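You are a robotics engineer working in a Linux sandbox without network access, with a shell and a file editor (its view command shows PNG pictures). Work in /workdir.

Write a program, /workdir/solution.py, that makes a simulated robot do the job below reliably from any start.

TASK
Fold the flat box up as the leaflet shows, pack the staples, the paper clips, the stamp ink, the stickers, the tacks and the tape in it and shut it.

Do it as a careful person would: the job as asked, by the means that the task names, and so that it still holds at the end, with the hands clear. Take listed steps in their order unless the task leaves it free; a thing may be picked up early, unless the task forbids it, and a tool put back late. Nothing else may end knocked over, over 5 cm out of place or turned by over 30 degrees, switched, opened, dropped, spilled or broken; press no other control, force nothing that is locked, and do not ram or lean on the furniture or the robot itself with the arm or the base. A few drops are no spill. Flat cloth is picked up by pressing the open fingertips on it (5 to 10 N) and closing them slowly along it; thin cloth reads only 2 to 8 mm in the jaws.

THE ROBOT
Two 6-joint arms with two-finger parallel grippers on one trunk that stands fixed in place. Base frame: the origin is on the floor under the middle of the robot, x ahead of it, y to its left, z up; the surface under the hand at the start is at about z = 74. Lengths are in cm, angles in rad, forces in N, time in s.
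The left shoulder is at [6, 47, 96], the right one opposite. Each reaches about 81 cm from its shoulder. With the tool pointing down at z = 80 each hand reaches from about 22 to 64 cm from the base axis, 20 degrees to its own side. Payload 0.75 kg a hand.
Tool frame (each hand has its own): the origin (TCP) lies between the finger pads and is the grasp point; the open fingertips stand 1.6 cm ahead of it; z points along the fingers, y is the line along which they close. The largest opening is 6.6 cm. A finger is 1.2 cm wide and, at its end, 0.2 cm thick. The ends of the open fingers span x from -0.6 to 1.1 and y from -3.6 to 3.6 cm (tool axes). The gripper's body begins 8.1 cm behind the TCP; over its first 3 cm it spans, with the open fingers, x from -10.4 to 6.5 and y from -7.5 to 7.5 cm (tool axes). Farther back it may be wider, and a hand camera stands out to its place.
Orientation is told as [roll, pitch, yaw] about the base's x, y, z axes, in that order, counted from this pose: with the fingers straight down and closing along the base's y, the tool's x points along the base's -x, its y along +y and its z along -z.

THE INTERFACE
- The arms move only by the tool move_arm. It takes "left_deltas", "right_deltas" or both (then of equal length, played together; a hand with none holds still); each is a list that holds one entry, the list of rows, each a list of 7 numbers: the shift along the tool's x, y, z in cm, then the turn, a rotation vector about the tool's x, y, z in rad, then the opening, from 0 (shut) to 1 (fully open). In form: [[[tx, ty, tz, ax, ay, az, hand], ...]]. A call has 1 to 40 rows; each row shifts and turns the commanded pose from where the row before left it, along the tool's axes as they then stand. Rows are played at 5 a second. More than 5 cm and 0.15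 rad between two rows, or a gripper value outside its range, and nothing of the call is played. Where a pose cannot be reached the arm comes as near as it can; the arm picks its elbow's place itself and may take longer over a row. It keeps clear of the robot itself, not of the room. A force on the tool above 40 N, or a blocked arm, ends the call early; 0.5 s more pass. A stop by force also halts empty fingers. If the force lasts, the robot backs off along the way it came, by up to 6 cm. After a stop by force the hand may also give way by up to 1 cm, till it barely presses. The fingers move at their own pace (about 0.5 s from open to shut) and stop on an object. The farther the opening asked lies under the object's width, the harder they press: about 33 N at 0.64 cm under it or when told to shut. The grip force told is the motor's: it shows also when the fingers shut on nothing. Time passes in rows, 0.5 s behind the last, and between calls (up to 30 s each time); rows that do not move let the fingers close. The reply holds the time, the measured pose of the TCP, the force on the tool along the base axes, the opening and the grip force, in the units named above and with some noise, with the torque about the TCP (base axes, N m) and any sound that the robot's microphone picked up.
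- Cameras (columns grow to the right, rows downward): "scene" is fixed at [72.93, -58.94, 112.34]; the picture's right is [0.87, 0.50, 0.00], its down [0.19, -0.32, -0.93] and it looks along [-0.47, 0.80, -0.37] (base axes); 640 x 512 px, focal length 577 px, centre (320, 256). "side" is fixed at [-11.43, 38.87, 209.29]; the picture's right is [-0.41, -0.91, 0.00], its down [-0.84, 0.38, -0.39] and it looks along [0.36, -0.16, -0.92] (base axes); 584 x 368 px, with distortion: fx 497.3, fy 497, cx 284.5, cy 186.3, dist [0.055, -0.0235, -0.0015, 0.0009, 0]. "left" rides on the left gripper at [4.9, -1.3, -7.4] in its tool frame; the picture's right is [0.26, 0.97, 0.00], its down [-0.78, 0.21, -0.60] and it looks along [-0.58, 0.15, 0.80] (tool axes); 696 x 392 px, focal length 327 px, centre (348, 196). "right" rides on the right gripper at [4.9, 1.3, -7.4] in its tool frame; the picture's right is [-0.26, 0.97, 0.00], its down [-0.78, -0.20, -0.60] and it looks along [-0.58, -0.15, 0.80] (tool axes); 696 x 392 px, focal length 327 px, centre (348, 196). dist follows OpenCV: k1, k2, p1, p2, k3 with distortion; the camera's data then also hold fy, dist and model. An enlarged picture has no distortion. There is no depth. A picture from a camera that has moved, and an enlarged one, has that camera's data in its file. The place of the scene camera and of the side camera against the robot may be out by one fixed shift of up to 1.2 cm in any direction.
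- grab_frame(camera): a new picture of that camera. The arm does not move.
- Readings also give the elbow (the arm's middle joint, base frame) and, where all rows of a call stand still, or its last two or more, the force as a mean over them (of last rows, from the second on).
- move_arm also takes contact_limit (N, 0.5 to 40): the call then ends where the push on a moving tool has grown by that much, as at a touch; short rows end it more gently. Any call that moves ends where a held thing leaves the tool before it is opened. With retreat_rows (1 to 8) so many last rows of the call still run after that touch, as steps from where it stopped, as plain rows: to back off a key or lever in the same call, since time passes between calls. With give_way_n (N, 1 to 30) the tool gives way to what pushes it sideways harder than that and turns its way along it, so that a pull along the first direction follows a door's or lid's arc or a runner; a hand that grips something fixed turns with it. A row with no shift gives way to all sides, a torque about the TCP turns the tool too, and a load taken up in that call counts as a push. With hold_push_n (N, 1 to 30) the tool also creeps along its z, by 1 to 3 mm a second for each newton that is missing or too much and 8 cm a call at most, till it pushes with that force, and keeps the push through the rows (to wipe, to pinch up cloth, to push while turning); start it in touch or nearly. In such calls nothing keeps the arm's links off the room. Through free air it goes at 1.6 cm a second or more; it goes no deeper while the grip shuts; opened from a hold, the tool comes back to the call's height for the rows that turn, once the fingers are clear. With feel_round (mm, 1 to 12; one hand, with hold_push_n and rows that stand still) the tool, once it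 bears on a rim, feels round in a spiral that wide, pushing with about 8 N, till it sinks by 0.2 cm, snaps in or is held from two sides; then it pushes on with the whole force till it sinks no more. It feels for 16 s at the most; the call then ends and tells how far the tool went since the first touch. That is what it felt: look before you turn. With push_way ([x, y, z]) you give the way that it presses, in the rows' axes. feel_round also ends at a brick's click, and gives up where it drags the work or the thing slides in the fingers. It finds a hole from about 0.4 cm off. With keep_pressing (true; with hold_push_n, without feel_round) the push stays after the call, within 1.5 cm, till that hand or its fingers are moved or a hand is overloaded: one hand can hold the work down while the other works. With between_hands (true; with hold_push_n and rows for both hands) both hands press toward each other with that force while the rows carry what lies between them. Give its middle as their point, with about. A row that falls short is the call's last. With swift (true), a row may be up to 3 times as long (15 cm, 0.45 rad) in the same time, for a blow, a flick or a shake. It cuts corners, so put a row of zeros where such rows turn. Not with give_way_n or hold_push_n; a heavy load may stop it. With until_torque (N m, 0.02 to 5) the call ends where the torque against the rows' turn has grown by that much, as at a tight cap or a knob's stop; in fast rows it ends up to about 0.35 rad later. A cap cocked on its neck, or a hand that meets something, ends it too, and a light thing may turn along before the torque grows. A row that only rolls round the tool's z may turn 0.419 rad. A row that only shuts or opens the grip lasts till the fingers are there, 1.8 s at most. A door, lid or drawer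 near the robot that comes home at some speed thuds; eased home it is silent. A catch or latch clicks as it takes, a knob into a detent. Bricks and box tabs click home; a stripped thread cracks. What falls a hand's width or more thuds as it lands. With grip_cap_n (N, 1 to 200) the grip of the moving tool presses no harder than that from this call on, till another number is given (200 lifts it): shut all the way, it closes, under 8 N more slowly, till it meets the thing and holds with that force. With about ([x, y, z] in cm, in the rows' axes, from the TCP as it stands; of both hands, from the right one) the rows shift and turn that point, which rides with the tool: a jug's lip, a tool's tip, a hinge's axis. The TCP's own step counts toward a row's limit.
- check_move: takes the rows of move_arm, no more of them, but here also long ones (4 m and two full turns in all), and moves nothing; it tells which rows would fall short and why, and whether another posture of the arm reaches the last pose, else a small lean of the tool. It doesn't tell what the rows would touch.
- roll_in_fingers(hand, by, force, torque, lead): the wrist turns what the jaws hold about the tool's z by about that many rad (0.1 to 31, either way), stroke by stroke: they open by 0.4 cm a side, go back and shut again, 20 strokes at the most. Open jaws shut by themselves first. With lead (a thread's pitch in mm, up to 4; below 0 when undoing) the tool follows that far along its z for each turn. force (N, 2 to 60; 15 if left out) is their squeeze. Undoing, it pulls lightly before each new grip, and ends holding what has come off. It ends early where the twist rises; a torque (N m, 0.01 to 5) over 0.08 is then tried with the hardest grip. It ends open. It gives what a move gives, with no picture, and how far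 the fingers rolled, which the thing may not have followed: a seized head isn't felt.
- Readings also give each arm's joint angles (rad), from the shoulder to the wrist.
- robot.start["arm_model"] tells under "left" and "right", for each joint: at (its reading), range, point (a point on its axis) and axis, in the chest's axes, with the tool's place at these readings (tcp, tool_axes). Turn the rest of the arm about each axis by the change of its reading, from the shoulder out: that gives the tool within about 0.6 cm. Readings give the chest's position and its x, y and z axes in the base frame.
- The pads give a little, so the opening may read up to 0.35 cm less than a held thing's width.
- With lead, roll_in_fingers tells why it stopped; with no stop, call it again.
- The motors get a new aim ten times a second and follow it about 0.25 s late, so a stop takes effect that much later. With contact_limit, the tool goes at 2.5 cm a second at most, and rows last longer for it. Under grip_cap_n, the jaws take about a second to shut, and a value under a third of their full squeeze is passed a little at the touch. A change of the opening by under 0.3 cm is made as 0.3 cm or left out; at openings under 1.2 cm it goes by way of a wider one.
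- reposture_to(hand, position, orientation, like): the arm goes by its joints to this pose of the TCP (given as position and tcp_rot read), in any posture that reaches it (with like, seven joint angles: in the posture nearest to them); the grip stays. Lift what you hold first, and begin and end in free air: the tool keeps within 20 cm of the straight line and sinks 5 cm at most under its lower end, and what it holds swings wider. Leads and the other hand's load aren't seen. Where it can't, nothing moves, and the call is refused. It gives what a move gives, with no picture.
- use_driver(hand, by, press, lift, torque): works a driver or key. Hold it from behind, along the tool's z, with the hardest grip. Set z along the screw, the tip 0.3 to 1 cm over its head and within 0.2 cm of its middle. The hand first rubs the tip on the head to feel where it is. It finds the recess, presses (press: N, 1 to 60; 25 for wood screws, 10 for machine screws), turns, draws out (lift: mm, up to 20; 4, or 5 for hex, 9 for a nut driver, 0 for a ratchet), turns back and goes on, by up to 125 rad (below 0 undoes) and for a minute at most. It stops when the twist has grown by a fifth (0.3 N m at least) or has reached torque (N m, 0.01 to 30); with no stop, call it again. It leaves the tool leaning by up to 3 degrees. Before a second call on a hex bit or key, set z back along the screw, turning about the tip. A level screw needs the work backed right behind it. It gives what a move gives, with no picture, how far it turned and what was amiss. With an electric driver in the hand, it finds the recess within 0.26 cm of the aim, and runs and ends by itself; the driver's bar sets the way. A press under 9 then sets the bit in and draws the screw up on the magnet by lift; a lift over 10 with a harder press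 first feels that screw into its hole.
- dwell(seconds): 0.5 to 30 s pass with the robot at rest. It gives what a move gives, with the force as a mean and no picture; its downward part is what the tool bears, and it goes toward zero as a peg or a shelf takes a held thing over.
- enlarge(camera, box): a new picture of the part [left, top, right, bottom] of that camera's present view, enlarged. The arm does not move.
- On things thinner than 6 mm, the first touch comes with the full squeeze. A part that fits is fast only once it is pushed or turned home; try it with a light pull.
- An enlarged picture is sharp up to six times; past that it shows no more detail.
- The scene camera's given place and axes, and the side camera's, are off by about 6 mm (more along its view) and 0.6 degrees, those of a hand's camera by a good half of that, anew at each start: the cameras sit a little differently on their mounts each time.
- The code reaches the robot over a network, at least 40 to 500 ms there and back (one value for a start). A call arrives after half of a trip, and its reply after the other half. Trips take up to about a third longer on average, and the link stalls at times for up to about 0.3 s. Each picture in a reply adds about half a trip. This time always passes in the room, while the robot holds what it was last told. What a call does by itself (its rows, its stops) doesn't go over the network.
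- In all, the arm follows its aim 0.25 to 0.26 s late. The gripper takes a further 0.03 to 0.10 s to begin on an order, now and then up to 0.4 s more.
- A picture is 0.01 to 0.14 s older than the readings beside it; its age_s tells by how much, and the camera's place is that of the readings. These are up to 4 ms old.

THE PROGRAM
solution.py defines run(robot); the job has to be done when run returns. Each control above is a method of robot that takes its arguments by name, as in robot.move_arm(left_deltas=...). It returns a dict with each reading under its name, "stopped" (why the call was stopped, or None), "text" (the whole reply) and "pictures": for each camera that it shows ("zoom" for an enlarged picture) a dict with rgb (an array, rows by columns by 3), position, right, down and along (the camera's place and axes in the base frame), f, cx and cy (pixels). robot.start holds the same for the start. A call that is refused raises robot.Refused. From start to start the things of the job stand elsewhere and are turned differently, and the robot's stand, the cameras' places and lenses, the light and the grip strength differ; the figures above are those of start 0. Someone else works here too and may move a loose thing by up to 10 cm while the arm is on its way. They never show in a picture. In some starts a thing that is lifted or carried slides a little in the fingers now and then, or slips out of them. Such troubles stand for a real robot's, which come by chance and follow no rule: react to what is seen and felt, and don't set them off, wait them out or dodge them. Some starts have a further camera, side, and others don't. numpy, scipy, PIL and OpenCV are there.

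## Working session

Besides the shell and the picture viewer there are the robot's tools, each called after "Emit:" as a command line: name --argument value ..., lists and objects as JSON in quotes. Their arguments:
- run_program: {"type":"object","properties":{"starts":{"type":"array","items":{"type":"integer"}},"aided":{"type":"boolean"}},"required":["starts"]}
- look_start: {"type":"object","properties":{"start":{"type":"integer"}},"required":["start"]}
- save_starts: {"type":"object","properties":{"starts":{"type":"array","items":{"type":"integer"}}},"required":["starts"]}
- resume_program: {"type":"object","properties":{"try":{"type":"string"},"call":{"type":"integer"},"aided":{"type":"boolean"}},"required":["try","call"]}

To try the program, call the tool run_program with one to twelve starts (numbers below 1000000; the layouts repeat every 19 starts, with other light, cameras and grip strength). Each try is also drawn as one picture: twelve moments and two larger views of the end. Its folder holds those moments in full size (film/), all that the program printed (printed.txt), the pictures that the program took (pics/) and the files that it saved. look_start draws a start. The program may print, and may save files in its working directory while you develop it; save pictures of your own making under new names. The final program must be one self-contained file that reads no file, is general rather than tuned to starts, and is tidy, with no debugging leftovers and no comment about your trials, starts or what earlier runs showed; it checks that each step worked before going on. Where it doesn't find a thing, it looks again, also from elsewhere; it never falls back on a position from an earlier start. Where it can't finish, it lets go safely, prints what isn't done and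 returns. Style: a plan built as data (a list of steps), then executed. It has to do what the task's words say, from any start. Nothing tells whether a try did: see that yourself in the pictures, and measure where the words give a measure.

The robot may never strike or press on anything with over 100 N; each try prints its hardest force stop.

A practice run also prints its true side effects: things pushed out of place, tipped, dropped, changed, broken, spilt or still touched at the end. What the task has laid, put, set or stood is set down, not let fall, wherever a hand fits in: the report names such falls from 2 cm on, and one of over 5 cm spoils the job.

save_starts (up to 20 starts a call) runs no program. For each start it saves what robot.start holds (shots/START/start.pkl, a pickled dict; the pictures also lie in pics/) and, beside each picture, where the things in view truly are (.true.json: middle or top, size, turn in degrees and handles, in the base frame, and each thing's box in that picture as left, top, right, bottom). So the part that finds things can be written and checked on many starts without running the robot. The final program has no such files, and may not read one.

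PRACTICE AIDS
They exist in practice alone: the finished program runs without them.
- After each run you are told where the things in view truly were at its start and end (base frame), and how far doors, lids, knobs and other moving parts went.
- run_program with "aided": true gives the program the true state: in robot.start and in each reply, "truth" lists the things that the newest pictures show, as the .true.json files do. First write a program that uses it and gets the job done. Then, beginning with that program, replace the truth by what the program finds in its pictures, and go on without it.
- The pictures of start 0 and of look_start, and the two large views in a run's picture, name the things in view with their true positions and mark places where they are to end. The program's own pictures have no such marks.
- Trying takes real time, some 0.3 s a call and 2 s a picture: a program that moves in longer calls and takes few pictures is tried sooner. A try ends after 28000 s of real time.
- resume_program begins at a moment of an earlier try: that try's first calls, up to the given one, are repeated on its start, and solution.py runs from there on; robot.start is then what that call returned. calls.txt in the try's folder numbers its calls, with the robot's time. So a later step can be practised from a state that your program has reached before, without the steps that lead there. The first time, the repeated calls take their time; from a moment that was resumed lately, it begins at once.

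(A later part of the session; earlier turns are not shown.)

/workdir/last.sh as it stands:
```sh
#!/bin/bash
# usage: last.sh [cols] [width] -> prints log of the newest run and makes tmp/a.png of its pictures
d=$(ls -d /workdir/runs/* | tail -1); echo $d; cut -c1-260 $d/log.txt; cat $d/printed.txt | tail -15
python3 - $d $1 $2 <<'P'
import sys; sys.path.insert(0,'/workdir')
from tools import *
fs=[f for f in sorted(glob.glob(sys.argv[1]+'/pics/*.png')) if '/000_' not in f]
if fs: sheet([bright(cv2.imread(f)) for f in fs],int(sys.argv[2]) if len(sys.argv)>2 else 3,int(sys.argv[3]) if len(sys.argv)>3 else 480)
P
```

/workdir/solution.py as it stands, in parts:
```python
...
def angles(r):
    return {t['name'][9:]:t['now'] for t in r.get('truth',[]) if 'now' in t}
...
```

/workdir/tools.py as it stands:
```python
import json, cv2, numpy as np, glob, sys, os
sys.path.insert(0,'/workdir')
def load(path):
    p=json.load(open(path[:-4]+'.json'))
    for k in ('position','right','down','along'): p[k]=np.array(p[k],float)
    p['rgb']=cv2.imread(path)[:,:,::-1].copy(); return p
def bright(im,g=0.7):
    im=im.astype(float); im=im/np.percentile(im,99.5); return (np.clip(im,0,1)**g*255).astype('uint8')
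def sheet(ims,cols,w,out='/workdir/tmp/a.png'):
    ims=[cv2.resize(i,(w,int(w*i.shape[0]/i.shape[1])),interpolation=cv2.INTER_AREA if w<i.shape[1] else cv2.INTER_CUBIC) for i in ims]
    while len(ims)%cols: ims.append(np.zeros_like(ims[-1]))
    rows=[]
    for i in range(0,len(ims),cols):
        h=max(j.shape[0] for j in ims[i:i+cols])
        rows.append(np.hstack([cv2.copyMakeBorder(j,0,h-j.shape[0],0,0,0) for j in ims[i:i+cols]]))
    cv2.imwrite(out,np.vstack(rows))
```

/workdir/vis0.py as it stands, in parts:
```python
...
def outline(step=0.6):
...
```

```bash
mkdir -p /workdir/src; cd /workdir; cat > src/10_geometry.py <<'E'
import cv2
import numpy as np
from scipy import ndimage
from scipy.optimize import least_squares
from scipy.spatial.transform import Rotation

# ---------------------------------------------------------------- geometry

X, Y, Z = np.eye(3)
DOWN = np.diag([-1.0, 1.0, -1.0])


def unit(v):
    v = np.asarray(v, float)
    return v / np.linalg.norm(v)


def spin(vector):
    """Rotation matrix of a rotation vector."""
    x, y, z = vector
    angle = (x * x + y * y + z * z) ** 0.5
    if angle < 1e-9:
        return np.eye(3)
    k = np.array([[0, -z, y], [z, 0, -x], [-y, x, 0]]) / angle
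    return np.eye(3) + np.sin(angle) * k + (1 - np.cos(angle)) * k @ k


def rot(axis, degrees):
    return spin(unit(axis) * np.radians(degrees))


def turn_of(matrix):
    return Rotation.from_matrix(matrix).as_rotvec()


def frame(along, across):
    """Tool axes with the fingers pointing along one way and closing across another."""
    z = unit(along)
    y = unit(across - z * np.dot(across, z))
    return np.column_stack([np.cross(y, z), y, z])


# ---------------------------------------------------------------- the arms' kinematics

SHOULDER = {"left": np.array([6.0, 47.0, 96.0]), "right": np.array([6.0, -47.0, 96.0])}
HANDED = {"left": -1, "right": 1}
UPPER_ARM, FOREARM, HAND, CROOK = 30.594, 30.0, 19.97, 0.1974
LOWEST = np.array([-3.054, -1.815, 0.035, -3.054, -1.833, -3.054])
HIGHEST = np.array([3.054, 1.222, 3.107, 3.054, 2.199, 3.054])
FLANGE = np.array([[0.0, 0.0, 1.0], [0.0, 1.0, 0.0], [-1.0, 0.0, 0.0]])
TIP_X, TIP_Z, SPAN = 0.38, 1.55, 6.6


def links(side, q):
    """Tool point, tool axes, elbow and wrist at the joint angles q."""
    s = HANDED[side]
    axes = spin(Z * s * q[0]) @ spin(Y * q[1])
    elbow = SHOULDER[side] + axes @ [6.0, 0.0, 30.0]
    axes = axes @ spin(Y * (q[2] - np.pi / 2))
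    wrist = elbow + axes[:, 0] * FOREARM
    axes = axes @ spin(X * s * q[3]) @ spin(Y * q[4]) @ spin(X * s * q[5]) @ FLANGE
    return wrist + HAND * axes[:, 2], axes, elbow, wrist


def forward(side, q):
    return links(side, q)[:2]


def postures(side, point, axes):
    """Both sets of joint angles that give a tool pose; none where it is too far."""
    s = HANDED[side]
    w = point - HAND * axes[:, 2] - SHOULDER[side]
    far = np.linalg.norm(w)
    if not 5 < far < UPPER_ARM + FOREARM - 0.02:
        return []
    waist = np.arctan2(w[1], w[0])
    lift = np.arccos(w[2] / far) - np.arccos((UPPER_ARM ** 2 + far ** 2 - FOREARM ** 2) / (2 * UPPER_ARM * far))
    bend = np.pi - np.arccos((UPPER_ARM ** 2 + FOREARM ** 2 - far ** 2) / (2 * UPPER_ARM * FOREARM))
    m = (spin(Z * waist) @ spin(Y * (lift + bend - np.pi / 2))).T @ axes @ FLANGE.T
    pitch = np.arccos(np.clip(m[0, 0], -1, 1))
    return [np.array([s * waist, lift - CROOK, bend + CROOK, s * np.arctan2(k * m[1, 0], -k * m[2, 0]),
                      k * pitch, s * np.arctan2(k * m[0, 1], k * m[0, 2])]) for k in (1, -1)]


def nearest_posture(side, point, axes, like):
    found = postures(side, point, axes)
    return min(found, key=lambda q: np.abs(q - like).sum()) if found else None


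def within_limits(q, margin=0.0):
    return q is not None and bool(np.all(q > LOWEST + margin) and np.all(q < HIGHEST - margin))


def by_tip(point, axes, across=0.0):
    """Tool pose that puts the fingers' end, so far off the middle, at a point."""
    return np.asarray(point, float) - axes @ [TIP_X, across, TIP_Z], axes


E
cat > src/20_arm.py <<'E'
# ---------------------------------------------------------------- moving an arm

class Trouble(Exception):
    """A step did not work out."""


class Arm:
    """One arm, moved in true coordinates: joint offsets, sag and friction are made up for."""

    def __init__(self, rig, side):
        self.rig, self.side = rig, side
        self.offset = np.zeros(6)
        self.mount = np.zeros(6)
        self.trim = np.zeros(6)
        self.way = np.zeros(6)
        self.opening = SPAN
        self.aim = self.read()
        self.goal = self.joints()

    def reading(self, name):
        return self.rig.last[f"{self.side}_{name}"]

    def read(self):
        axes = Rotation.from_euler("xyz", self.reading("tcp_rot")).as_matrix() @ DOWN
        return np.array(self.reading("position"), float), axes

    def joints(self):
        return np.delete(np.array(self.reading("joint angles"), float), 2) + self.offset

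    def pose(self):
        return forward(self.side, self.joints())

    def lag(self, q, way):
        """How far the joints stay behind their aim, under gravity and friction."""
        point, _, elbow, wrist = links(self.side, q)
        out = [np.hypot(*(p - SHOULDER[self.side])[:2]) for p in (elbow, wrist, point)]
        load = 0.105 * out[0] + 0.08 * out[1] + 0.035 * out[2]
        sag = np.array([0, 2.3 * load, 5, 0, 0, 0])
        friction = np.array([5, 5 + 1.05 * load, 8, 3, 2.5, 5])
        return (way * friction - sag) / 1000 - self.trim

    def rows(self, joint_path, openings):
        """The rows that take the arm through these true joint angles."""
        rows = []
        for q, opening in zip(joint_path, openings):
            self.way = np.clip(self.way + (q - self.goal) / 0.002, -1, 1)
            point, axes = forward(self.side, np.clip(q - self.offset + self.lag(q, self.way), LOWEST + 0.003, HIGHEST - 0.003))
            shift, turn = point - self.aim[0], turn_of(self.aim[1].T @ axes)
            parts = int(max(np.linalg.norm(shift) / 4.9, np.linalg.norm(turn) / 0.148)) + 1
            for part in range(parts):
                now = self.aim[1] @ spin(turn * part / parts)
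                rows.append([*map(float, now.T @ shift / parts), *map(float, turn / parts), float(np.clip(opening / SPAN, 0, 1))])
            self.aim, self.goal, self.opening = (point, axes), q, opening
        return rows

    def track(self, poses, step, turn):
        """Joint angles and openings along straight lines through poses (point, axes[, opening])."""
        q, opening = self.goal, self.opening
        point, axes = forward(self.side, q)
        path, openings = [], []
        for pose in poses:
            wide = pose[2] if len(pose) > 2 else opening
            shift, twist = pose[0] - point, turn_of(axes.T @ pose[1])
            parts = int(max(np.linalg.norm(shift) / step, np.linalg.norm(twist) / turn) - 1e-6) + 1
            for share in np.arange(1, parts + 1) / parts:
                q = nearest_posture(self.side, point + share * shift, axes @ spin(share * twist), q)
                if not within_limits(q):
                    raise Trouble(f"the {self.side} hand cannot reach {np.round(pose[0])}")
                path.append(q)
                openings.append(opening + share * (wide - opening))
            point, axes, opening = pose[0], pose[1], wide
        return path, openings

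    def play(self, path, openings, **options):
        return self.rig.play({self: self.rows(path, openings)}, **options)

    def move(self, *poses, step=2.5, turn=0.11, **options):
        return self.play(*self.track(poses, step, turn), **options)

    def swing(self, q, opening=None):
        """Goes to joint angles by the straight way in joint space."""
        opening = self.opening if opening is None else opening
        path, last = [], forward(self.side, self.goal)
        for share in np.linspace(0, 1, 121)[1:]:
            here = self.goal + share * (q - self.goal)
            point, axes = forward(self.side, here)
            if share == 1 or np.linalg.norm(point - last[0]) > 3.2 or np.linalg.norm(turn_of(last[1].T @ axes)) > 0.105:
                path.append(here)
                last = point, axes
        return self.play(path, [opening] * len(path))

    def shift(self, by, **options):
        point, axes = forward(self.side, self.goal)
        return self.move((point + by, axes), **options)

    def grip(self, opening, **options):
        return self.play([self.goal], [opening], **options)

    def miss(self):
        return self.pose()[0] - forward(self.side, self.goal)[0]

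    def settle(self, tolerance=0.12, tries=3):
        """In free air: corrects the aim until the hand is where it should be."""
        for _ in range(tries):
            wanted = self.goal - self.joints()
            if np.linalg.norm(self.miss()) < tolerance and np.abs(wanted).max() < 0.012:
                break
            self.trim -= np.clip(wanted, -0.03, 0.03)
            self.way = np.where(np.abs(wanted) > 0.003, np.sign(wanted), self.way)
            self.play([self.goal], [self.opening])

    def resync(self):
        """After a stop the aim is where the arm has got to."""
        self.goal, self.aim, self.way = self.joints(), self.read(), np.zeros(6)

    def picture(self):
        """The hand camera's picture with the joint readings at which it was taken."""
        view = View(self.rig.robot.grab_frame(camera=self.side)["pictures"][self.side])
        view.joints = self.joints() - self.offset
        view.opening = self.reading("opening")
        view.point, view.axes = self.camera(view.joints)
        return view

    def camera(self, joints, offset=None, mount=None):
        offset = self.offset if offset is None else offset
        mount = self.mount if mount is None else mount
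        point, axes = forward(self.side, joints + offset)
        place, turned = self.rig.hand_camera[self.side]
        return point + axes @ (place + mount[:3]), axes @ spin(mount[3:]) @ turned


class Rig:
    """The robot, its newest readings and its two arms."""

    def __init__(self, robot):
        self.robot, self.last = robot, robot.start
        self.left, self.right = Arm(self, "left"), Arm(self, "right")
        self.hand_camera = {}
        for arm in (self.left, self.right):
            view, (point, axes) = View(robot.start["pictures"][arm.side]), arm.read()
            self.hand_camera[arm.side] = axes.T @ (view.point - point), axes.T @ view.axes

    def play(self, rows, **options):
        """Plays rows of one or both arms; tells whether all of them were reached."""
        count = max(len(r) for r in rows.values())
        for arm, own in rows.items():
            own += [[0.0] * 6 + [own[-1][6]]] * (count - len(own))
        for first in range(0, count, 40):
            deltas = {f"{arm.side}_deltas": [own[first:first + 40]] for arm, own in rows.items()}
            self.last = self.robot.move_arm(**deltas, **options)
            if self.last["stopped"] or "out of reach" in self.last["text"]:
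                for arm in rows:
                    arm.resync()
                return False
        return True

    def picture(self, camera):
        return View(self.robot.grab_frame(camera=camera)["pictures"][camera])


E
cat > src/30_view.py <<'E'
# ---------------------------------------------------------------- pictures

class View:
    """A picture and the camera that took it."""

    def __init__(self, picture):
        self.rgb = np.asarray(picture["rgb"])
        self.point = np.array(picture["position"], float)
        u, _, v = np.linalg.svd(np.column_stack([picture[k] for k in ("right", "down", "along")]))
        self.axes = u @ v
        self.focal = np.array([picture["f"], picture.get("fy") or picture["f"]], float)
        self.centre = np.array([picture["cx"], picture["cy"]], float) - 0.5
        self.dist = np.zeros(5) if picture.get("dist") is None else np.resize(np.array(picture["dist"], float), 5)
        smooth = cv2.GaussianBlur(self.rgb.astype(np.float32), (0, 0), 0.8)
        total = smooth.sum(2)
        self.light = total / np.percentile(total, 90)
        self.warmth = (smooth[..., 0] - smooth[..., 2]) / (total + 10)

    def project(self, points, camera=None):
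        point, axes = camera or (self.point, self.axes)
        local = (points - point) @ axes
        flat = local[..., :2] / np.maximum(local[..., 2:], 0.5)
        if self.dist.any():
            k1, k2, p1, p2, k3 = self.dist
            x, y = flat[..., 0], flat[..., 1]
            r2 = np.minimum(x * x + y * y, 1.0)
            k = 1 + r2 * (k1 + r2 * (k2 + r2 * k3))
            flat = np.stack([x * k + 2 * p1 * x * y + p2 * (r2 + 2 * x * x), y * k + p1 * (r2 + 2 * y * y) + 2 * p2 * x * y], -1)
        return flat * self.focal + self.centre

    def sample(self, image, pixels):
        return ndimage.map_coordinates(image, [pixels[..., 1], pixels[..., 0]], order=1, cval=np.nan)

    def ahead(self, points):
        return (points - self.point) @ self.axes[:, 2] > 2


E
cat > src/40_blank.py <<'E'
# ---------------------------------------------------------------- the box

# The box's own axes: x across it (to its right side), y from the front wall to the lid, z up,
# from the middle of its underside. Each panel: its parent, a point and the way of its crease, its outline.
CARD = 0.3


def mirrored(half):
    return half + [(-x, y) for x, y in half[::-1]]


PANELS = {
    "base": (None, None, None, mirrored([(10.15, -8.65), (10.15, 8.65)])),
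    "front wall": ("base", (0, -8.65), (-1, 0), mirrored([(10.3, -14.05), (10.3, -8.65)])),
    "wall top": ("front wall", (0, -14.05), (-1, 0), mirrored([(9.9, -14.65), (9.9, -14.05)])),
    "inner wall": ("wall top", (0, -14.65), (-1, 0),
                   mirrored([(3.8, -19.8), (4.0, -20.1), (7.2, -20.1), (7.4, -19.8), (9.6, -19.8), (9.9, -14.65)])),
    "back wall": ("base", (0, 8.65), (1, 0), mirrored([(10.2, 8.65), (10.2, 14.05)])),
    "lid": ("back wall", (0, 14.05), (1, 0), mirrored([(9.8, 14.05), (9.8, 30.45)])),
    "lid flap": ("lid", (0, 30.45), (1, 0), mirrored([(9.25, 30.45), (8.1, 34.95)])),
}
SIDE = [(10.15, -8.4), (15.5, -8.4), (15.5, 8.4), (10.15, 8.4)]
EAR = [(10.45, 8.4), (15.3, 8.4), (15.3, 12.4), (14.35, 14.36), (10.45, 14.36)]
WING = [(9.8, 14.7), (10.6, 14.9), (11.6, 15.5), (12.5, 16.5), (13.5, 18), (14.25, 19.65), (14.25, 28), (9.8, 29.75)]
for hand, s in HANDED.items():
    PANELS[f"{hand} side"] = ("base", (s * 10.15, 0), (0, -s), [(s * x, y) for x, y in SIDE][::s])
    PANELS[f"{hand} lid wing"] = ("lid", (s * 9.7, 0), (0, -s), [(s * x, y) for x, y in WING][::s])
    for end, t in (("front", -1), ("back", 1)):
        PANELS[f"{hand} {end} ear"] = (f"{hand} side", (0, t * 8.25), (t, 0), [(s * x, t * y) for x, y in EAR][::s * t])


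def blank_outline(step=0.6):
    """Points along the flat blank's rim, and their outward normals."""
    shapes = [np.array(panel[3], np.float32) for panel in PANELS.values()]
    points, normals = [], []
    for shape in shapes:
        for a, b in zip(shape, np.roll(shape, -1, 0)):
            length = np.linalg.norm(b - a)
            count = int(length / step) if length > 0.8 else 0
            normal = np.array([b[1] - a[1], a[0] - b[0]]) / length
            for share in (np.arange(count) + 0.5) / max(count, 1):
                point = a + share * (b - a)
                if all(cv2.pointPolygonTest(other, tuple(map(float, point + normal * out)), False) < 0
                       for other in shapes for out in (0.15, 0.5, 0.8)):
                    points.append([*point, CARD])
                    normals.append([*normal, 0])
    return np.array(points), np.array(normals)


RIM, RIM_NORMALS = blank_outline()


class Box:
    """Where the box stands and how far each crease is bent."""

    def __init__(self, x, y, z, yaw):
        self.origin, self.yaw = np.array([x, y, z], float), yaw
        self.bend = dict.fromkeys(list(PANELS)[1:], 0.0)

    @property
    def axes(self):
        return rot(Z, self.yaw)

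    def at(self, *point):
        return self.origin + np.squeeze(np.array(point, float)) @ self.axes.T

    def place(self, pose):
        """A pose in the box's axes, told in the robot's."""
        return (self.at(pose[0]), self.axes @ pose[1], *pose[2:])


def rim_matches(view, points, normals, camera, reach):
    """Where the card ends in a picture near each given rim point: which were found, pixels, pixel normals."""
    pixels = view.project(points, camera)
    way = view.project(points + 0.1 * normals, camera) - pixels
    way /= np.linalg.norm(way, axis=1)[:, None] + 1e-9
    steps = np.arange(-reach - 4, reach + 4.01, 0.5)
    line = pixels[:, None] + steps[:, None] * way[:, None]
    warmth, light = view.sample(view.warmth, line), view.sample(view.light, line)
    drop = np.nan_to_num((warmth[:, 4:-12] - warmth[:, 12:-4]) * (np.minimum(light[:, :-16], light[:, 16:]) > 0.42))
    best, rows = drop.argmax(1), np.arange(len(points))
    near = best[:, None] + 7 + np.arange(-4, 5)
    weight = np.clip(np.nan_to_num(warmth[:, :-2] - warmth[:, 2:])[rows[:, None], near], 0, None) ** 2 + 1e-12
    along = (steps[near + 1] * weight).sum(1) / weight.sum(1)
    found = (drop[rows, best] > 0.06) & ((points - camera[0]) @ camera[1][:, 2] > 3)
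    return found, pixels + along[:, None] * way, way


def lock_on_blank(view, box):
    """Matches the blank's rim in a hand camera's picture whose place is known only roughly."""
    points, normals = box.at(RIM), RIM_NORMALS @ box.axes.T
    change = np.zeros(6)

    def camera(x):
        return view.point + x[:3], spin(x[3:]) @ view.axes

    for reach in (45, 30, 20, 12, 6, 4):
        found, pixels, way = rim_matches(view, points, normals, camera(change), reach)

        def misfit(x):
            gaps = ((view.project(points[found], camera(x)) - pixels[found]) * way[found]).sum(1)
            return np.r_[gaps, x[:3] * 0.5, x[3:] * 5]

        change = least_squares(misfit, change, loss="cauchy", f_scale=max(0.5, reach / 6)).x
    good = np.flatnonzero(found)[np.abs(misfit(change)[:-6]) < 0.8]
    return RIM[good], pixels[good], way[good]


def calibrate(arm, box, matches, box_is_known):
    """Finds the arm's joint offsets and camera mount, and the blank's place, from matched rims."""
    start = np.r_[arm.offset, arm.mount, box.origin, box.yaw]
    firm = 100.0 if box_is_known else 0.0
    spread = np.r_[0.02, 0.015, 0.015, 0.05, 0.05, 0.05, [0.3] * 3, [0.006] * 3]

    def misfit(x):
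        blank = Box(*x[12:])
        gaps = [((view.project(blank.at(rim), arm.camera(view.joints, x[:6], x[6:12])) - pixels) * way).sum(1)
                for view, (rim, pixels, way) in matches]
        return np.r_[np.concatenate(gaps) * 0.3, x[:12] / spread, (x[12:] - start[12:]) * (firm + np.array([0.05, 0.05, 3, 0.05]))]

    x = least_squares(misfit, start, loss="soft_l1", f_scale=1.0, x_scale=np.r_[spread, 1, 1, 1, 1]).x
    arm.goal = arm.goal + x[:6] - arm.offset
    arm.offset, arm.mount, box.origin, box.yaw = x[:6], x[6:12], x[12:15], x[15]
    return np.median(np.abs(misfit(x)[:-16])) / 0.3


E
cat > dev.py <<'E'
# ---- dev helpers
import pickle, time
np.set_printoptions(precision=2,suppress=True,linewidth=220)
def log(*a):
    with open('log.txt','a') as f: print(*a,file=f)
TRUTH={}
SHORT={'front wall':'FW','wall top':'WT','inner wall':'IW','back wall':'BW','lid':'LID','lid flap':'FLAP','left side':'LS','right side':'RS','left front ear':'LFE','right front ear':'RFE','left back ear':'LBE','right back ear':'RBE','left lid wing':'LW','right lid wing':'RW'}
def truth(r):
    for t in r.get('truth') or []: TRUTH[t['name']]=t
    return {t['name']:t for t in r.get('truth') or []}
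def true_box(r):
    truth(r); t=TRUTH['flat box']; yaw=t['yaw']
    ps=[(t2['pivot'],PANELS[n[9:]][1]) for n,t2 in truth(r).items() if n[9:] in ('front wall','back wall','left side','right side') ]
    if ps and abs(t['tilt'])<2:
        ys=[]
        for P,p in ps:
            d=np.array(P[:2])-t['centre'][:2]; ys.append((np.degrees(np.arctan2(d[1],d[0])-np.arctan2(p[1],p[0]))-yaw+180)%360-180)
        yaw+=np.clip(np.mean(ys),-0.5,0.5)
    b=Box(t['centre'][0],t['centre'][1],74.0,yaw)
    for n,t2 in TRUTH.items():
        if 'now' in t2: b.bend[n[9:]]=t2['now']
    return b
def say(tag,arm,box=None):
    r=arm.rig.last; T=truth(r); p,R=arm.pose(); tip=p+R@[TIP_X,0,TIP_Z]
    if box is not None: tip=box.axes.T@(tip-box.origin)
    b=T.get('flat box'); extra=[l for l in r['text'].split('\n') if not l.startswith(('t:','left_','right_','chest','left joints','right joints'))]
    log(f"{tag} t={r['t']:.0f} {arm.side[0]} tip={tip} miss={np.round(arm.miss(),1)} F={np.round(arm.reading('contact_force')).astype(int)} o={arm.reading('opening'):.2f}/{arm.reading('grip_force'):.0f}",
        b and f"box={b['centre']},{b['yaw']:.0f},{b['tilt']:.0f}",' '.join(f"{SHORT[n[9:]]}={t['now']:.0f}" for n,t in T.items() if 'now' in t and abs(t['now'])>0.5),*['>>'+e[:150] for e in extra])
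def zoom(rig,cam,P,half):
    v=View(rig.robot.start['pictures'][cam]); u=v.project(np.array(P,float)); H,W=v.rgb.shape[:2]
    w=half*v.focal[0]/((np.array(P)-v.point)@v.axes[:,2]); h=w*H/W
    u=np.clip(u,[w,h],[W-w,H-h])
    return rig.robot.enlarge(camera=cam,box=[int(max(0,u[0]-w)),int(max(0,u[1]-h)),int(min(W,u[0]+w)),int(min(H,u[1]+h))])['pictures']['zoom']['rgb']
def save_state(rig,name='state.pkl',**more):
    pickle.dump(dict(arms={a.side:{k:v for k,v in a.__dict__.items() if k!='rig'} for a in (rig.left,rig.right)},cam=rig.hand_camera,**more),open(name,'wb'))
E
cat > exp.py <<'E'
def look_pose(arm, target, far, yaw, pitch, roll):
    place, turned = arm.rig.hand_camera[arm.side]
    axes = rot(Z,yaw)@rot(Y,pitch)@rot(X,roll)@DOWN
    ray = axes@turned@unit([0,-0.25,1])
    return target-far*ray-axes@place, axes
def run(robot):
    rig=Rig(robot); L,R=rig.left,rig.right
    box=true_box(robot.start); tb=true_box(robot.start)
    for arm,P in ((L,[32,22,100]),(R,[30,-30,100])):
        rig.last=robot.reposture_to(hand=arm.side,position=P,orientation=[0,0,0]); arm.aim=(np.array(P,float),DOWN); arm.goal=postures(arm.side,*arm.aim)[0]
    M=[]
    for (u,v,far,yaw,pitch,roll) in [(0,0,30,0,25,0),(0,-6,26,-80,20,-20),(0,-4,24,-70,5,25),(0,20,27,-10,20,-15),(0,14,28,80,15,20),(0,4,26,70,10,-25),(-6,-8,22,0,10,0),(2,5,30,10,35,20)]:
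        q=postures('left',*look_pose(L,box.at(u,v,0),far,yaw,pitch,roll))
        if not q or not within_limits(q[0],0.05): log('skip',u,v); continue
        L.swing(q[0]); say('look',L); v=L.picture(); m=lock_on_blank(v,box); M.append((v,m)); log(len(m[0]))
        e=calibrate(L,box,M,False); log(e,np.degrees(L.offset),L.mount[:3],np.degrees(L.mount[3:]),box.origin,box.yaw,'true',tb.origin,tb.yaw)
    for a in (0,):
        A=box.axes@frame(-Z,X)
        L.swing(postures('left',*by_tip(box.at(0,0,8),A))[0],0); say('a',L,box); L.settle(); say('b',L,box)
        L.move(by_tip(box.at(0,0,1.2),A),step=1); say('c',L,box); L.settle(); say('c',L,box)
        for z in (0.6,0.3,0,-0.3,-0.6): L.move(by_tip(box.at(0,0,z),A),step=0.3); say(f'z {z}',L,box)
        L.move(by_tip(box.at(0,0,6),A)); say('up',L,box)
    save_state(rig,box=box.__dict__)
E
cat > build.sh <<'E'
#!/bin/bash
cd /workdir; cat src/*.py dev.py exp.py > solution.py; python3 -c "import solution"
E
chmod +x build.sh; ./build.sh
```

```text
(no output)
```

Emit:
run_program --starts '[11]' --aided true

```text
start 11: the program ran to its end; ended at 41 s after 25 calls; force stops 0; side effects: none; picture: runs/010_start11/film.png
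truly, at the start (base frame, cm): flat box middle [42.7, 23.6, 74.1], turned -3.0 degrees; staples middle [33.3, -20.1, 75.3], turned -22.0 degrees; flat box inside top [42.7, 23.8, 74.3], turned -3.0 degrees; paper clips middle [41.3, -23.9, 75.4], turned -29.0 degrees; stamp ink middle [36.6, -13.1, 75.7], turned -23.0 degrees; stickers middle [44.6, -16.8, 75.3], turned -27.0 degrees; tacks middle [39.9, -6.0, 75.4], turned -20.0 degrees; tape middle [47.9, -9.7, 75.3], turned -28.0 degrees; grey goods tray middle [40.6, -14.9, 74.6], turned -25.0 degrees; flat box left front ear middle [29.3, 13.0, 74.1], turned to -0.0 degrees (shut 90.0, open 0.0); flat box inner wall middle [41.8, 6.4, 74.1], turned to -0.0 degrees (shut 90.0, open 0.0); flat box wall top middle [41.9, 9.3, 74.1], turned to -0.0 degrees (shut 90.0, open 0.0); flat box front wall middle [42.1, 12.3, 74.1], turned to -0.0 degrees (shut 90.0, open 0.0); flat box left side middle [29.9, 24.3, 74.1], turned to 0.0 degrees (shut 90.0, open 0.0); flat box right front ear middle [54.9, 11.7, 74.1], turned to -0.0 degrees (shut 90.0, open 0.0); flat box left back ear middle [30.5, 35.5, 74.1], turned to 0.0 degrees (shut 90.0, open 0.0)
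truly, at the end (base frame, cm): flat box middle [42.7, 23.6, 74.1], turned -3.0 degrees; staples middle [33.3, -20.1, 75.3], turned -22.0 degrees; flat box inside top [42.7, 23.8, 74.3], turned -3.0 degrees; paper clips middle [41.3, -23.9, 75.4], turned -29.0 degrees; stamp ink middle [36.6, -13.1, 75.7], turned -23.0 degrees; stickers middle [44.6, -16.8, 75.3], turned -27.0 degrees; tacks middle [39.9, -6.0, 75.4], turned -20.0 degrees; tape middle [47.9, -9.7, 75.3], turned -28.0 degrees; flat box front wall middle [42.1, 12.3, 74.2], turned to 0.0 degrees (shut 90.0, open 0.0); flat box back wall middle [43.3, 34.9, 74.2], turned to 0.0 degrees (shut 90.0, open 0.0); flat box right side middle [55.5, 22.9, 74.2], turned to 0.0 degrees (shut 90.0, open 0.0); flat box left side middle [29.9, 24.3, 74.2], turned to 0.0 degrees (shut 90.0, open 0.0); flat box wall top middle [41.9, 9.3, 74.2], turned to -0.0 degrees (shut 90.0, open 0.0); flat box right front ear middle [54.9, 11.7, 74.2], turned to 0.0 degrees (shut 90.0, open 0.0); flat box inner wall middle [41.8, 6.4, 74.2], turned to -0.0 degrees (shut 90.0, open 0.0); flat box left front ear middle [29.3, 13.1, 74.2], turned to 0.0 degrees (shut 90.0, open 0.0)
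truly, parts that move: flat box left front ear turns from 90 (shut) to 0 (open) degrees: -0 at the start, -0 to -0 on the way, 0 at the end; flat box inner wall turns from 90 (shut) to 0 (open) degrees: -0 at the start, -0 to -0 on the way, -0 at the end; flat box wall top turns from 90 (shut) to 0 (open) degrees: -0 at the start, -0 to -0 on the way, -0 at the end; flat box front wall turns from 90 (shut) to 0 (open) degrees: -0 at the start, -0 to -0 on the way, 0 at the end; flat box left side turns from 90 (shut) to 0 (open) degrees: 0 at the start, 0 to 0 on the way, 0 at the end; flat box right front ear turns from 90 (shut) to 0 (open) degrees: -0 at the start, -0 to -0 on the way, 0 at the end; flat box left back ear turns from 90 (shut) to 0 (open) degrees: 0 at the start, 0 to 0 on the way, 0 at the end; flat box back wall turns from 90 (shut) to 0 (open) degrees: -0 at the start, -0 to -0 on the way, 0 at the end
```

```bash
cd /workdir; ./last.sh 4 350; tail -1 $(ls -d /workdir/runs/* | tail -1)/calls.txt
```

```text
/workdir/runs/010_start11
look t=5 l tip=[44.67 22.16 93.61] miss=[ 0.1  0.2 -0.2] F=[-3  3 -2] o=6.59/0 box=[42.7, 23.6, 74.1],-3,0 
121
0.09865724367290303 [-0.01 -0.12 -0.02  3.11  1.05 -0.53] [ 0.01 -0.   -0.02] [0.02 0.02 0.01] [41.81 23.13 73.97] -6.55733365003134 true [42.7 23.6 74. ] -3.06167684739917
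skip 0 -6
look t=9 l tip=[33.89 20.03 85.67] miss=[-0.1 -0.1 -0.2] F=[ 2 -1 -2] o=6.59/0 box=[42.7, 23.6, 74.1],-3,0 
87
0.10903632192157008 [ 0.01 -0.05 -0.07  3.9   0.12  1.69] [-0.04  0.01 -0.1 ] [-0.01  0.05 -0.02] [42.13 22.59 73.89] -4.236488870436755 true [42.7 23.6 74. ] -3.06167684739917
look t=13 l tip=[44.13 45.41 90.37] miss=[-0.1  0.1 -0.3] F=[-3 -1  1] o=6.59/0 box=[42.7, 23.6, 74.1],-3,0 
73
0.2337978178716529 [ 0.   -0.21  0.21  4.06  0.32  1.69] [-0.19  0.02 -0.02] [-0.02 -0.19 -0.02] [42.07 22.67 73.79] -4.214991954754733 true [42.7 23.6 74. ] -3.06167684739917
look t=17 l tip=[49.72 33.62 89.86] miss=[-0.1 -0.  -0.3] F=[-4  1  0] o=6.59/0 box=[42.7, 23.6, 74.1],-3,0 
100
0.27217163607989603 [ 0.   -0.08 -0.27  3.78  0.76  1.85] [-0.27 -0.1   0.1 ] [ 0.39 -0.17 -0.01] [42.14 22.54 73.75] -4.040699891206376 true [42.7 23.6 74. ] -3.06167684739917
look t=20 l tip=[36.5  26.01 88.3 ] miss=[-0.1  0.2 -0.3] F=[ 1 -1 -1] o=6.59/0 box=[42.7, 23.6, 74.1],-3,0 
87
0.30062258363644273 [ 0.   -0.27 -0.12  3.76  0.84  1.93] [-0.29 -0.   -0.06] [ 0.51 -0.14 -0.02] [42.11 22.62 73.97] -3.9541667008232744 true [42.7 23.6 74. ] -3.06167684739917
look t=24 l tip=[33.73 14.29 85.59] miss=[-0.2  0.1 -0.2] F=[-2  1  1] o=6.59/0 box=[42.7, 23.6, 74.1],-3,0 
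98
0.35745815874759 [-0.   -0.34 -0.14  3.74  0.91  1.83] [-0.32 -0.06 -0.12] [ 0.43 -0.09 -0.01] [42.11 22.63 74.08] -4.1063892647127975 true [42.7 23.6 74. ] -3.06167684739917
skip 2 5
a t=28 l tip=[-0.12  0.19  7.87] miss=[-0.1  0.2 -0.1] F=[ 2 -2 -1] o=0.00/26 box=[42.7, 23.6, 74.1],-3,0 
b t=30 l tip=[0.04 0.03 8.05] miss=[0.  0.  0.1] F=[ 2 -1 -1] o=0.00/26 box=[42.7, 23.6, 74.1],-3,0 
c t=32 l tip=[-0.04  0.15  0.96] miss=[-0.   0.1 -0.2] F=[1 0 0] o=0.00/26 box=[42.7, 23.6, 74.1],-3,0 
c t=33 l tip=[ 0.01 -0.01  1.13] miss=[ 0.  -0.  -0.1] F=[ 2 -2  0] o=0.00/26 box=[42.7, 23.6, 74.1],-3,0 
z 0.6 t=35 l tip=[0.04 0.1  0.54] miss=[ 0.   0.1 -0.1] F=[0 0 1] o=0.00/26 box=[42.7, 23.6, 74.1],-3,0 
z 0.3 t=36 l tip=[0.09 0.1  0.45] miss=[0.1 0.1 0.2] F=[0 2 7] o=0.00/26 box=[42.7, 23.6, 74.1],-3,0 
z 0 t=37 l tip=[0.07 0.11 0.41] miss=[0.1 0.1 0.4] F=[-3  3 13] o=0.00/26 box=[42.7, 23.6, 74.1],-3,0 
z -0.3 t=38 l tip=[0.07 0.11 0.41] miss=[0.1 0.1 0.7] F=[-6  4 16] o=0.00/26 box=[42.7, 23.6, 74.1],-3,0 
z -0.6 t=40 l tip=[0.07 0.11 0.41] miss=[0.1 0.1 1. ] F=[-10   6  24] o=0.00/26 box=[42.7, 23.6, 74.1],-3,0 
up t=41 l tip=[ 0.13 -0.11  5.99] miss=[ 0.1 -0.1 -0. ] F=[ 0 -1 -1] o=0.00/25 box=[42.7, 23.6, 74.1],-3,0 
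25 41.1 s move_arm
```

```bash
cd /workdir; cat >> dev.py <<'E'
def load_state(robot,path):
    S=pickle.load(open('/workdir/runs/'+path,'rb'))
    rig=Rig.__new__(Rig); rig.robot,rig.last,rig.hand_camera=robot,robot.start,S['cam']
    for side in ('left','right'):
        a=Arm.__new__(Arm); a.__dict__.update(S['arms'][side]); a.rig=rig; setattr(rig,side,a)
    box=Box(0,0,0,0); box.__dict__.update(S['box'])
    return rig,box,S
E
cat > exp.py <<'E'
def run(robot):
    rig,box,S=load_state(robot,'010_start11/state.pkl'); L=rig.left; box.origin[2]+=0.1
    A=lambda a: rot(Y,a)@frame(-Z,X)
    G=lambda P,a,y: box.place(by_tip(P,A(a),y))
    L.move(G((-9.5,0,3),-3,3.3)+(6.6,)); L.move(G((-9.5,0,1),-3,3.3),step=1); L.settle(); say('above',L,box)
    L.move(G((-9.5,0,-0.1),-3,3.3),step=0.4); say('press',L,box)
    L.grip(0,grip_cap_n=3); L.grip(0); say('close',L,box); L.picture()
    o=L.reading('opening')
    for a in (0,3,6,10,20,30,40):
        L.move(G((-9.5-3.3+o/2,0,-0.1),a,o/2),turn=0.05); say(f'tilt {a}',L,box)
        if a in (6,40): L.picture()
    L.grip(6.6); say('open',L,box)
    L.shift([0,0,8]); say('up',L,box)
E
./build.sh
```

```text
(no output)
```

Emit:
resume_program --try "010_start11" --call 25 --aided true

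```text
start 11: the program ran to its end; ended at 71 s after 19 calls; force stops 0; side effects: none; picture: runs/011_start11/film.png
truly, at the start (base frame, cm): flat box middle [42.7, 23.6, 74.1], turned -3.0 degrees; staples middle [33.3, -20.1, 75.3], turned -22.0 degrees; flat box inside top [42.7, 23.8, 74.3], turned -3.0 degrees; paper clips middle [41.3, -23.9, 75.4], turned -29.0 degrees; stamp ink middle [36.6, -13.1, 75.7], turned -23.0 degrees; stickers middle [44.6, -16.8, 75.3], turned -27.0 degrees; tacks middle [39.9, -6.0, 75.4], turned -20.0 degrees; tape middle [47.9, -9.7, 75.3], turned -28.0 degrees; grey goods tray middle [40.6, -14.9, 74.6], turned -25.0 degrees; flat box left front ear middle [29.3, 13.0, 74.1], turned to -0.0 degrees (shut 90.0, open 0.0); flat box inner wall middle [41.8, 6.4, 74.1], turned to -0.0 degrees (shut 90.0, open 0.0); flat box wall top middle [41.9, 9.3, 74.1], turned to -0.0 degrees (shut 90.0, open 0.0); flat box front wall middle [42.1, 12.3, 74.1], turned to -0.0 degrees (shut 90.0, open 0.0); flat box left side middle [29.9, 24.3, 74.1], turned to 0.0 degrees (shut 90.0, open 0.0); flat box right front ear middle [54.9, 11.7, 74.1], turned to -0.0 degrees (shut 90.0, open 0.0); flat box left back ear middle [30.5, 35.5, 74.1], turned to 0.0 degrees (shut 90.0, open 0.0)
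truly, at the end (base frame, cm): flat box middle [42.0, 23.3, 74.2], turned -4.0 degrees; staples middle [33.3, -20.1, 75.3], turned -22.0 degrees; flat box inside top [42.0, 23.4, 74.3], turned -4.0 degrees; paper clips middle [41.3, -23.9, 75.4], turned -29.0 degrees; stamp ink middle [36.6, -13.1, 75.7], turned -23.0 degrees; stickers middle [44.6, -16.8, 75.3], turned -27.0 degrees; tacks middle [39.9, -6.0, 75.4], turned -20.0 degrees; tape middle [47.9, -9.7, 75.3], turned -28.0 degrees; flat box left side middle [29.2, 24.1, 74.2], turned to 0.1 degrees (shut 90.0, open 0.0); flat box left front ear middle [28.4, 12.9, 74.2], turned to 0.2 degrees (shut 90.0, open 0.0); flat box left back ear middle [29.9, 35.4, 74.2], turned to 0.2 degrees (shut 90.0, open 0.0); flat box front wall middle [41.2, 12.0, 74.2], turned to 0.2 degrees (shut 90.0, open 0.0); flat box back wall middle [42.7, 34.6, 74.2], turned to -0.0 degrees (shut 90.0, open 0.0); flat box wall top middle [41.0, 9.0, 74.2], turned to -0.0 degrees (shut 90.0, open 0.0); flat box inner wall middle [40.8, 6.1, 74.2], turned to -0.0 degrees (shut 90.0, open 0.0); flat box left lid wing middle [31.7, 46.5, 74.2], turned to 0.0 degrees (shut 90.0, open 0.0)
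truly, parts that move: flat box left front ear turns from 90 (shut) to 0 (open) degrees: -0 at the start, -0 to 0.2 on the way, 0.2 at the end; flat box inner wall turns from 90 (shut) to 0 (open) degrees: -0 at the start, -0 to -0 on the way, -0 at the end; flat box wall top turns from 90 (shut) to 0 (open) degrees: -0 at the start, -0 to -0 on the way, -0 at the end; flat box front wall turns from 90 (shut) to 0 (open) degrees: -0 at the start, -0 to 0.2 on the way, 0.2 at the end; flat box left side turns from 90 (shut) to 0 (open) degrees: 0 at the start, 0 to 0.1 on the way, 0.1 at the end; flat box right front ear turns from 90 (shut) to 0 (open) degrees: -0 at the start, -0 to -0 on the way, 0 at the end; flat box left back ear turns from 90 (shut) to 0 (open) degrees: 0 at the start, 0 to 0.2 on the way, 0.2 at the end; flat box back wall turns from 90 (shut) to 0 (open) degrees: -0 at the start, -0 to -0 on the way, -0 at the end
```

```bash
cd /workdir; ./last.sh 3 450
```

```text
/workdir/runs/011_start11
above t=46 l tip=[-12.81   0.04   0.89] miss=[-0.   0.   0.1] F=[ 2 -2 -2] o=6.59/0 box=[42.7, 23.6, 74.1],-3,0 
press t=48 l tip=[-12.87   0.11   0.11] miss=[-0.1  0.1  0.4] F=[-3  3 21] o=6.59/0 box=[42.7, 23.6, 74.1],-3,0 
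close t=55 l tip=[-12.98   0.12   0.1 ] miss=[-0.2  0.1  0.4] F=[-5  3 23] o=6.36/2 box=[42.7, 23.6, 74.1],-3,0 
tilt 0 t=57 l tip=[-12.5    0.     0.27] miss=[ 0.3 -0.   0.4] F=[-2  3 14] o=5.18/4 box=[42.8, 23.5, 74.1],-3,0 
tilt 3 t=59 l tip=[-12.18  -0.13   0.37] miss=[ 0.6 -0.1  0.3] F=[0 0 3] o=2.96/0 box=[42.4, 23.4, 74.1],-3,0 
tilt 6 t=61 l tip=[-12.74  -0.02   0.3 ] miss=[ 0.  -0.   0.1] F=[-1  1  2] o=0.00/26 box=[41.7, 23.3, 74.1],-4,0 
tilt 10 t=62 l tip=[-12.76  -0.08   0.47] miss=[-0.  -0.1  0. ] F=[-2  1  1] o=0.00/26 box=[41.7, 23.3, 74.1],-4,0 
tilt 20 t=64 l tip=[-12.53  -0.05   1.05] miss=[ 0.1 -0.   0.1] F=[-2  0  1] o=0.00/26 box=[41.7, 23.3, 74.1],-4,0 
tilt 30 t=66 l tip=[-12.25  -0.11   1.49] miss=[ 0.1 -0.1  0. ] F=[-1  2  1] o=0.00/27 box=[41.7, 23.3, 74.1],-4,0 
tilt 40 t=67 l tip=[-11.94  -0.05   1.91] miss=[ 0.1 -0.  -0. ] F=[-2  2  2] o=0.00/25 box=[41.7, 23.3, 74.1],-4,0 
open t=69 l tip=[-12.23  -0.09   2.45] miss=[-0.2 -0.1  0.5] F=[-5  4 12] o=6.40/0 box=[41.9, 23.3, 74.1],-4,0 
up t=71 l tip=[-11.95   0.02  10.  ] miss=[0.1 0.  0.1] F=[ 0  0 -2] o=6.59/0 box=[42.0, 23.3, 74.2],-4,0 
```

```bash
cd /workdir; cat > exp.py <<'E'
def run(robot):
    rig,box,S=load_state(robot,'010_start11/state.pkl'); L=rig.left; box.origin[2]+=0.1
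    tb0=true_box(robot.start); d0=box.origin-tb0.origin; y0=box.yaw-tb0.yaw
    def sync():
        tb=true_box(rig.last); box.origin=tb.origin+d0; box.yaw=tb.yaw+y0
    A=lambda a: rot(Y,a)@frame(-Z,X)
    G=lambda P,a,y: box.place(by_tip(P,A(a),y))
    o=6.0
    L.move(G((-9.9,0,3),-3,o/2)+(o,),grip_cap_n=200); L.move(G((-9.9,0,0.8),-3,o/2),step=1); L.settle(); say('above',L,box)
    L.move(G((-9.9,0,0.4),-3,o/2),step=0.4); L.settle(0.06); say('low',L,box)
    L.move(G((-9.3,0,0.4),-3,o/2),step=0.3); say('in',L,box)
    L.move(G((-9.3,0,0.15),-3,o/2),step=0.3); say('press',L,box); L.picture()
    L.grip(0,grip_cap_n=8); say('close',L,box)
    for a in (3,10,20,30):
        L.move(G((-9.3,0,0.1),a,o/2),turn=0.05); say(f'tilt {a}',L,box)
        if a in (10,): L.picture()
    L.grip(6.6,grip_cap_n=200); say('open',L,box)
    L.shift([0,0,8]); say('up',L,box); sync()
    # free wedge at the lid flap
    A=lambda a: rot(X,-a)@frame(-Z,Y)
    L.move(G((0,37,8),45,3.3)); L.move(G((0,36,1),45,3.3));L.settle(); say('above',L,box)
    for v,z in ((36,-0.1),(35,-0.1),(34,-0.1),(33,-0.1),(32,0.5),(31,1.5)):
        L.move(G((0,v,z),45,3.3),step=0.5); say(f'wedge {v} {z}',L,box)
        if v in (34,31): L.picture()
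    L.shift([0,0,8]); say('up',L,box); sync()
E
./build.sh
```

```text
(no output)
```

Emit:
resume_program --try "010_start11" --call 25 --aided true

```text
start 11: the program ran to its end; ended at 89 s after 33 calls; force stops 0; side effects: none; picture: runs/012_start11/film.png
truly, at the start (base frame, cm): flat box middle [42.7, 23.6, 74.1], turned -3.0 degrees; staples middle [33.3, -20.1, 75.3], turned -22.0 degrees; flat box inside top [42.7, 23.8, 74.3], turned -3.0 degrees; paper clips middle [41.3, -23.9, 75.4], turned -29.0 degrees; stamp ink middle [36.6, -13.1, 75.7], turned -23.0 degrees; stickers middle [44.6, -16.8, 75.3], turned -27.0 degrees; tacks middle [39.9, -6.0, 75.4], turned -20.0 degrees; tape middle [47.9, -9.7, 75.3], turned -28.0 degrees; grey goods tray middle [40.6, -14.9, 74.6], turned -25.0 degrees; flat box left front ear middle [29.3, 13.0, 74.1], turned to -0.0 degrees (shut 90.0, open 0.0); flat box inner wall middle [41.8, 6.4, 74.1], turned to -0.0 degrees (shut 90.0, open 0.0); flat box wall top middle [41.9, 9.3, 74.1], turned to -0.0 degrees (shut 90.0, open 0.0); flat box front wall middle [42.1, 12.3, 74.1], turned to -0.0 degrees (shut 90.0, open 0.0); flat box left side middle [29.9, 24.3, 74.1], turned to 0.0 degrees (shut 90.0, open 0.0); flat box right front ear middle [54.9, 11.7, 74.1], turned to -0.0 degrees (shut 90.0, open 0.0); flat box left back ear middle [30.5, 35.5, 74.1], turned to 0.0 degrees (shut 90.0, open 0.0)
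truly, at the end (base frame, cm): flat box middle [44.1, 21.2, 74.2], turned -1.0 degrees; staples middle [33.3, -20.1, 75.3], turned -22.0 degrees; flat box inside top [44.1, 21.4, 74.3], turned -1.0 degrees; paper clips middle [41.3, -23.9, 75.4], turned -29.0 degrees; stamp ink middle [36.6, -13.1, 75.7], turned -23.0 degrees; stickers middle [44.6, -16.8, 75.3], turned -27.0 degrees; tacks middle [39.9, -6.0, 75.4], turned -20.0 degrees; tape middle [47.9, -9.7, 75.3], turned -28.0 degrees; flat box lid flap middle [44.7, 53.7, 74.1], turned to -0.0 degrees (shut 90.0, open 0.0); flat box lid middle [44.5, 43.3, 74.1], turned to 0.0 degrees (shut 90.0, open 0.0); flat box right lid wing middle [56.3, 43.4, 74.2], turned to 0.0 degrees (shut 90.0, open 0.0); flat box left lid wing middle [32.8, 43.9, 74.2], turned to 0.0 degrees (shut 90.0, open 0.0); flat box back wall middle [44.3, 32.5, 74.2], turned to -0.0 degrees (shut 90.0, open 0.0); flat box right back ear middle [57.1, 32.2, 74.2], turned to 0.0 degrees (shut 90.0, open 0.0); flat box left back ear middle [31.5, 32.7, 74.2], turned to 0.2 degrees (shut 90.0, open 0.0); grey goods tray middle [40.6, -14.9, 74.6], turned -25.0 degrees
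truly, parts that move: flat box left front ear turns from 90 (shut) to 0 (open) degrees: -0 at the start, -0 to 0.1 on the way, 0.1 at the end; flat box inner wall turns from 90 (shut) to 0 (open) degrees: -0 at the start, -0 to -0 on the way, -0 at the end; flat box wall top turns from 90 (shut) to 0 (open) degrees: -0 at the start, -0 to -0 on the way, -0 at the end; flat box front wall turns from 90 (shut) to 0 (open) degrees: -0 at the start, -0 to 0.1 on the way, 0.1 at the end; flat box left side turns from 90 (shut) to 0 (open) degrees: 0 at the start, 0 to 0.3 on the way, 0.1 at the end; flat box right front ear turns from 90 (shut) to 0 (open) degrees: -0 at the start, -0 to -0 on the way, 0 at the end; flat box left back ear turns from 90 (shut) to 0 (open) degrees: 0 at the start, 0 to 0.2 on the way, 0.2 at the end; flat box back wall turns from 90 (shut) to 0 (open) degrees: 0 at the start, 0 to 0.1 on the way, -0 at the end
```

```bash
cd /workdir; ./last.sh 4 400
```

```text
/workdir/runs/012_start11
above t=48 l tip=[-12.89  -0.11   0.59] miss=[-0.  -0.1 -0.1] F=[0 1 0] o=5.96/0 box=[42.7, 23.6, 74.1],-3,0 
low t=51 l tip=[-12.92   0.01   0.22] miss=[-0.  0. -0.] F=[0 1 0] o=5.96/0 box=[42.7, 23.6, 74.1],-3,0 
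in t=52 l tip=[-12.38  -0.02   0.21] miss=[-0.1 -0.  -0. ] F=[-2  1  0] o=5.96/0 box=[42.8, 23.6, 74.2],-3,0 
press t=53 l tip=[-12.1   -0.13   0.15] miss=[ 0.2 -0.1  0.2] F=[-2  1  4] o=5.99/1 box=[43.0, 23.6, 74.2],-3,0 
close t=59 l tip=[-12.08  -0.18   0.1 ] miss=[ 0.2 -0.2  0.1] F=[-2  1  4] o=4.66/6 box=[43.7, 23.7, 74.1],-2,0 
tilt 3 t=61 l tip=[-12.13  -0.2    0.4 ] miss=[ 0.1 -0.2  0.1] F=[-1  0  1] o=3.29/0 box=[43.7, 23.7, 74.1],-2,0 
tilt 10 t=63 l tip=[-12.2   -0.17   0.66] miss=[ 0.  -0.2  0. ] F=[-2  0  0] o=1.22/0 box=[43.6, 23.7, 74.2],-2,0 
tilt 20 t=65 l tip=[-12.04  -0.08   1.12] miss=[ 0.1 -0.1 -0. ] F=[-1  1  1] o=0.07/0 box=[43.6, 23.7, 74.2],-2,0 
tilt 30 t=66 l tip=[-11.77  -0.02   1.6 ] miss=[ 0.1 -0.  -0. ] F=[-2  2  0] o=0.07/0 box=[43.6, 23.7, 74.2],-2,0 
open t=68 l tip=[-11.98  -0.18   1.99] miss=[-0.1 -0.2  0.4] F=[-5  2 12] o=6.47/0 box=[44.0, 23.6, 74.1],-2,0 
up t=69 l tip=[-11.92   0.06   9.67] miss=[-0.   0.1  0.1] F=[-1  0 -1] o=6.59/0 box=[44.1, 23.6, 74.1],-2,0 
above t=78 l tip=[-0.01 33.54  3.25] miss=[-0.  -0.1 -0.1] F=[-2 -1  1] o=6.59/0 box=[44.1, 23.6, 74.1],-2,0 
wedge 36 -0.1 t=79 l tip=[ 0.04 33.63  2.64] miss=[ 0.  -0.   0.4] F=[-6 -2  8] o=6.51/0 box=[44.1, 23.6, 74.1],-2,0 
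wedge 35 -0.1 t=80 l tip=[ 0.04 33.41  2.65] miss=[0.  0.7 0.4] F=[2 4 1] o=6.59/0 box=[44.1, 23.6, 74.1],-2,0 
wedge 34 -0.1 t=82 l tip=[ 0.12 32.52  2.68] miss=[0.1 0.8 0.5] F=[0 5 2] o=6.59/0 box=[44.1, 23.6, 74.1],-2,0 
wedge 33 -0.1 t=84 l tip=[ 0.13 30.87  2.6 ] miss=[0.1 0.2 0.4] F=[2 1 1] o=6.59/0 box=[44.1, 22.0, 74.2],-1,0 
wedge 32 0.5 t=85 l tip=[-0.03 29.87  2.96] miss=[-0.   0.2  0.1] F=[ 1  2 -2] o=6.59/0 box=[44.1, 21.2, 74.1],-1,0 
wedge 31 1.5 t=87 l tip=[-0.03 28.87  3.93] miss=[-0.   0.2  0.1] F=[ 2  1 -1] o=6.59/0 box=[44.1, 21.2, 74.2],-1,0 
up t=89 l tip=[-0.04 28.77 12.11] miss=[-0.   0.1  0.3] F=[ 0  1 -2] o=6.59/0 box=[44.1, 21.2, 74.2],-1,0 
```

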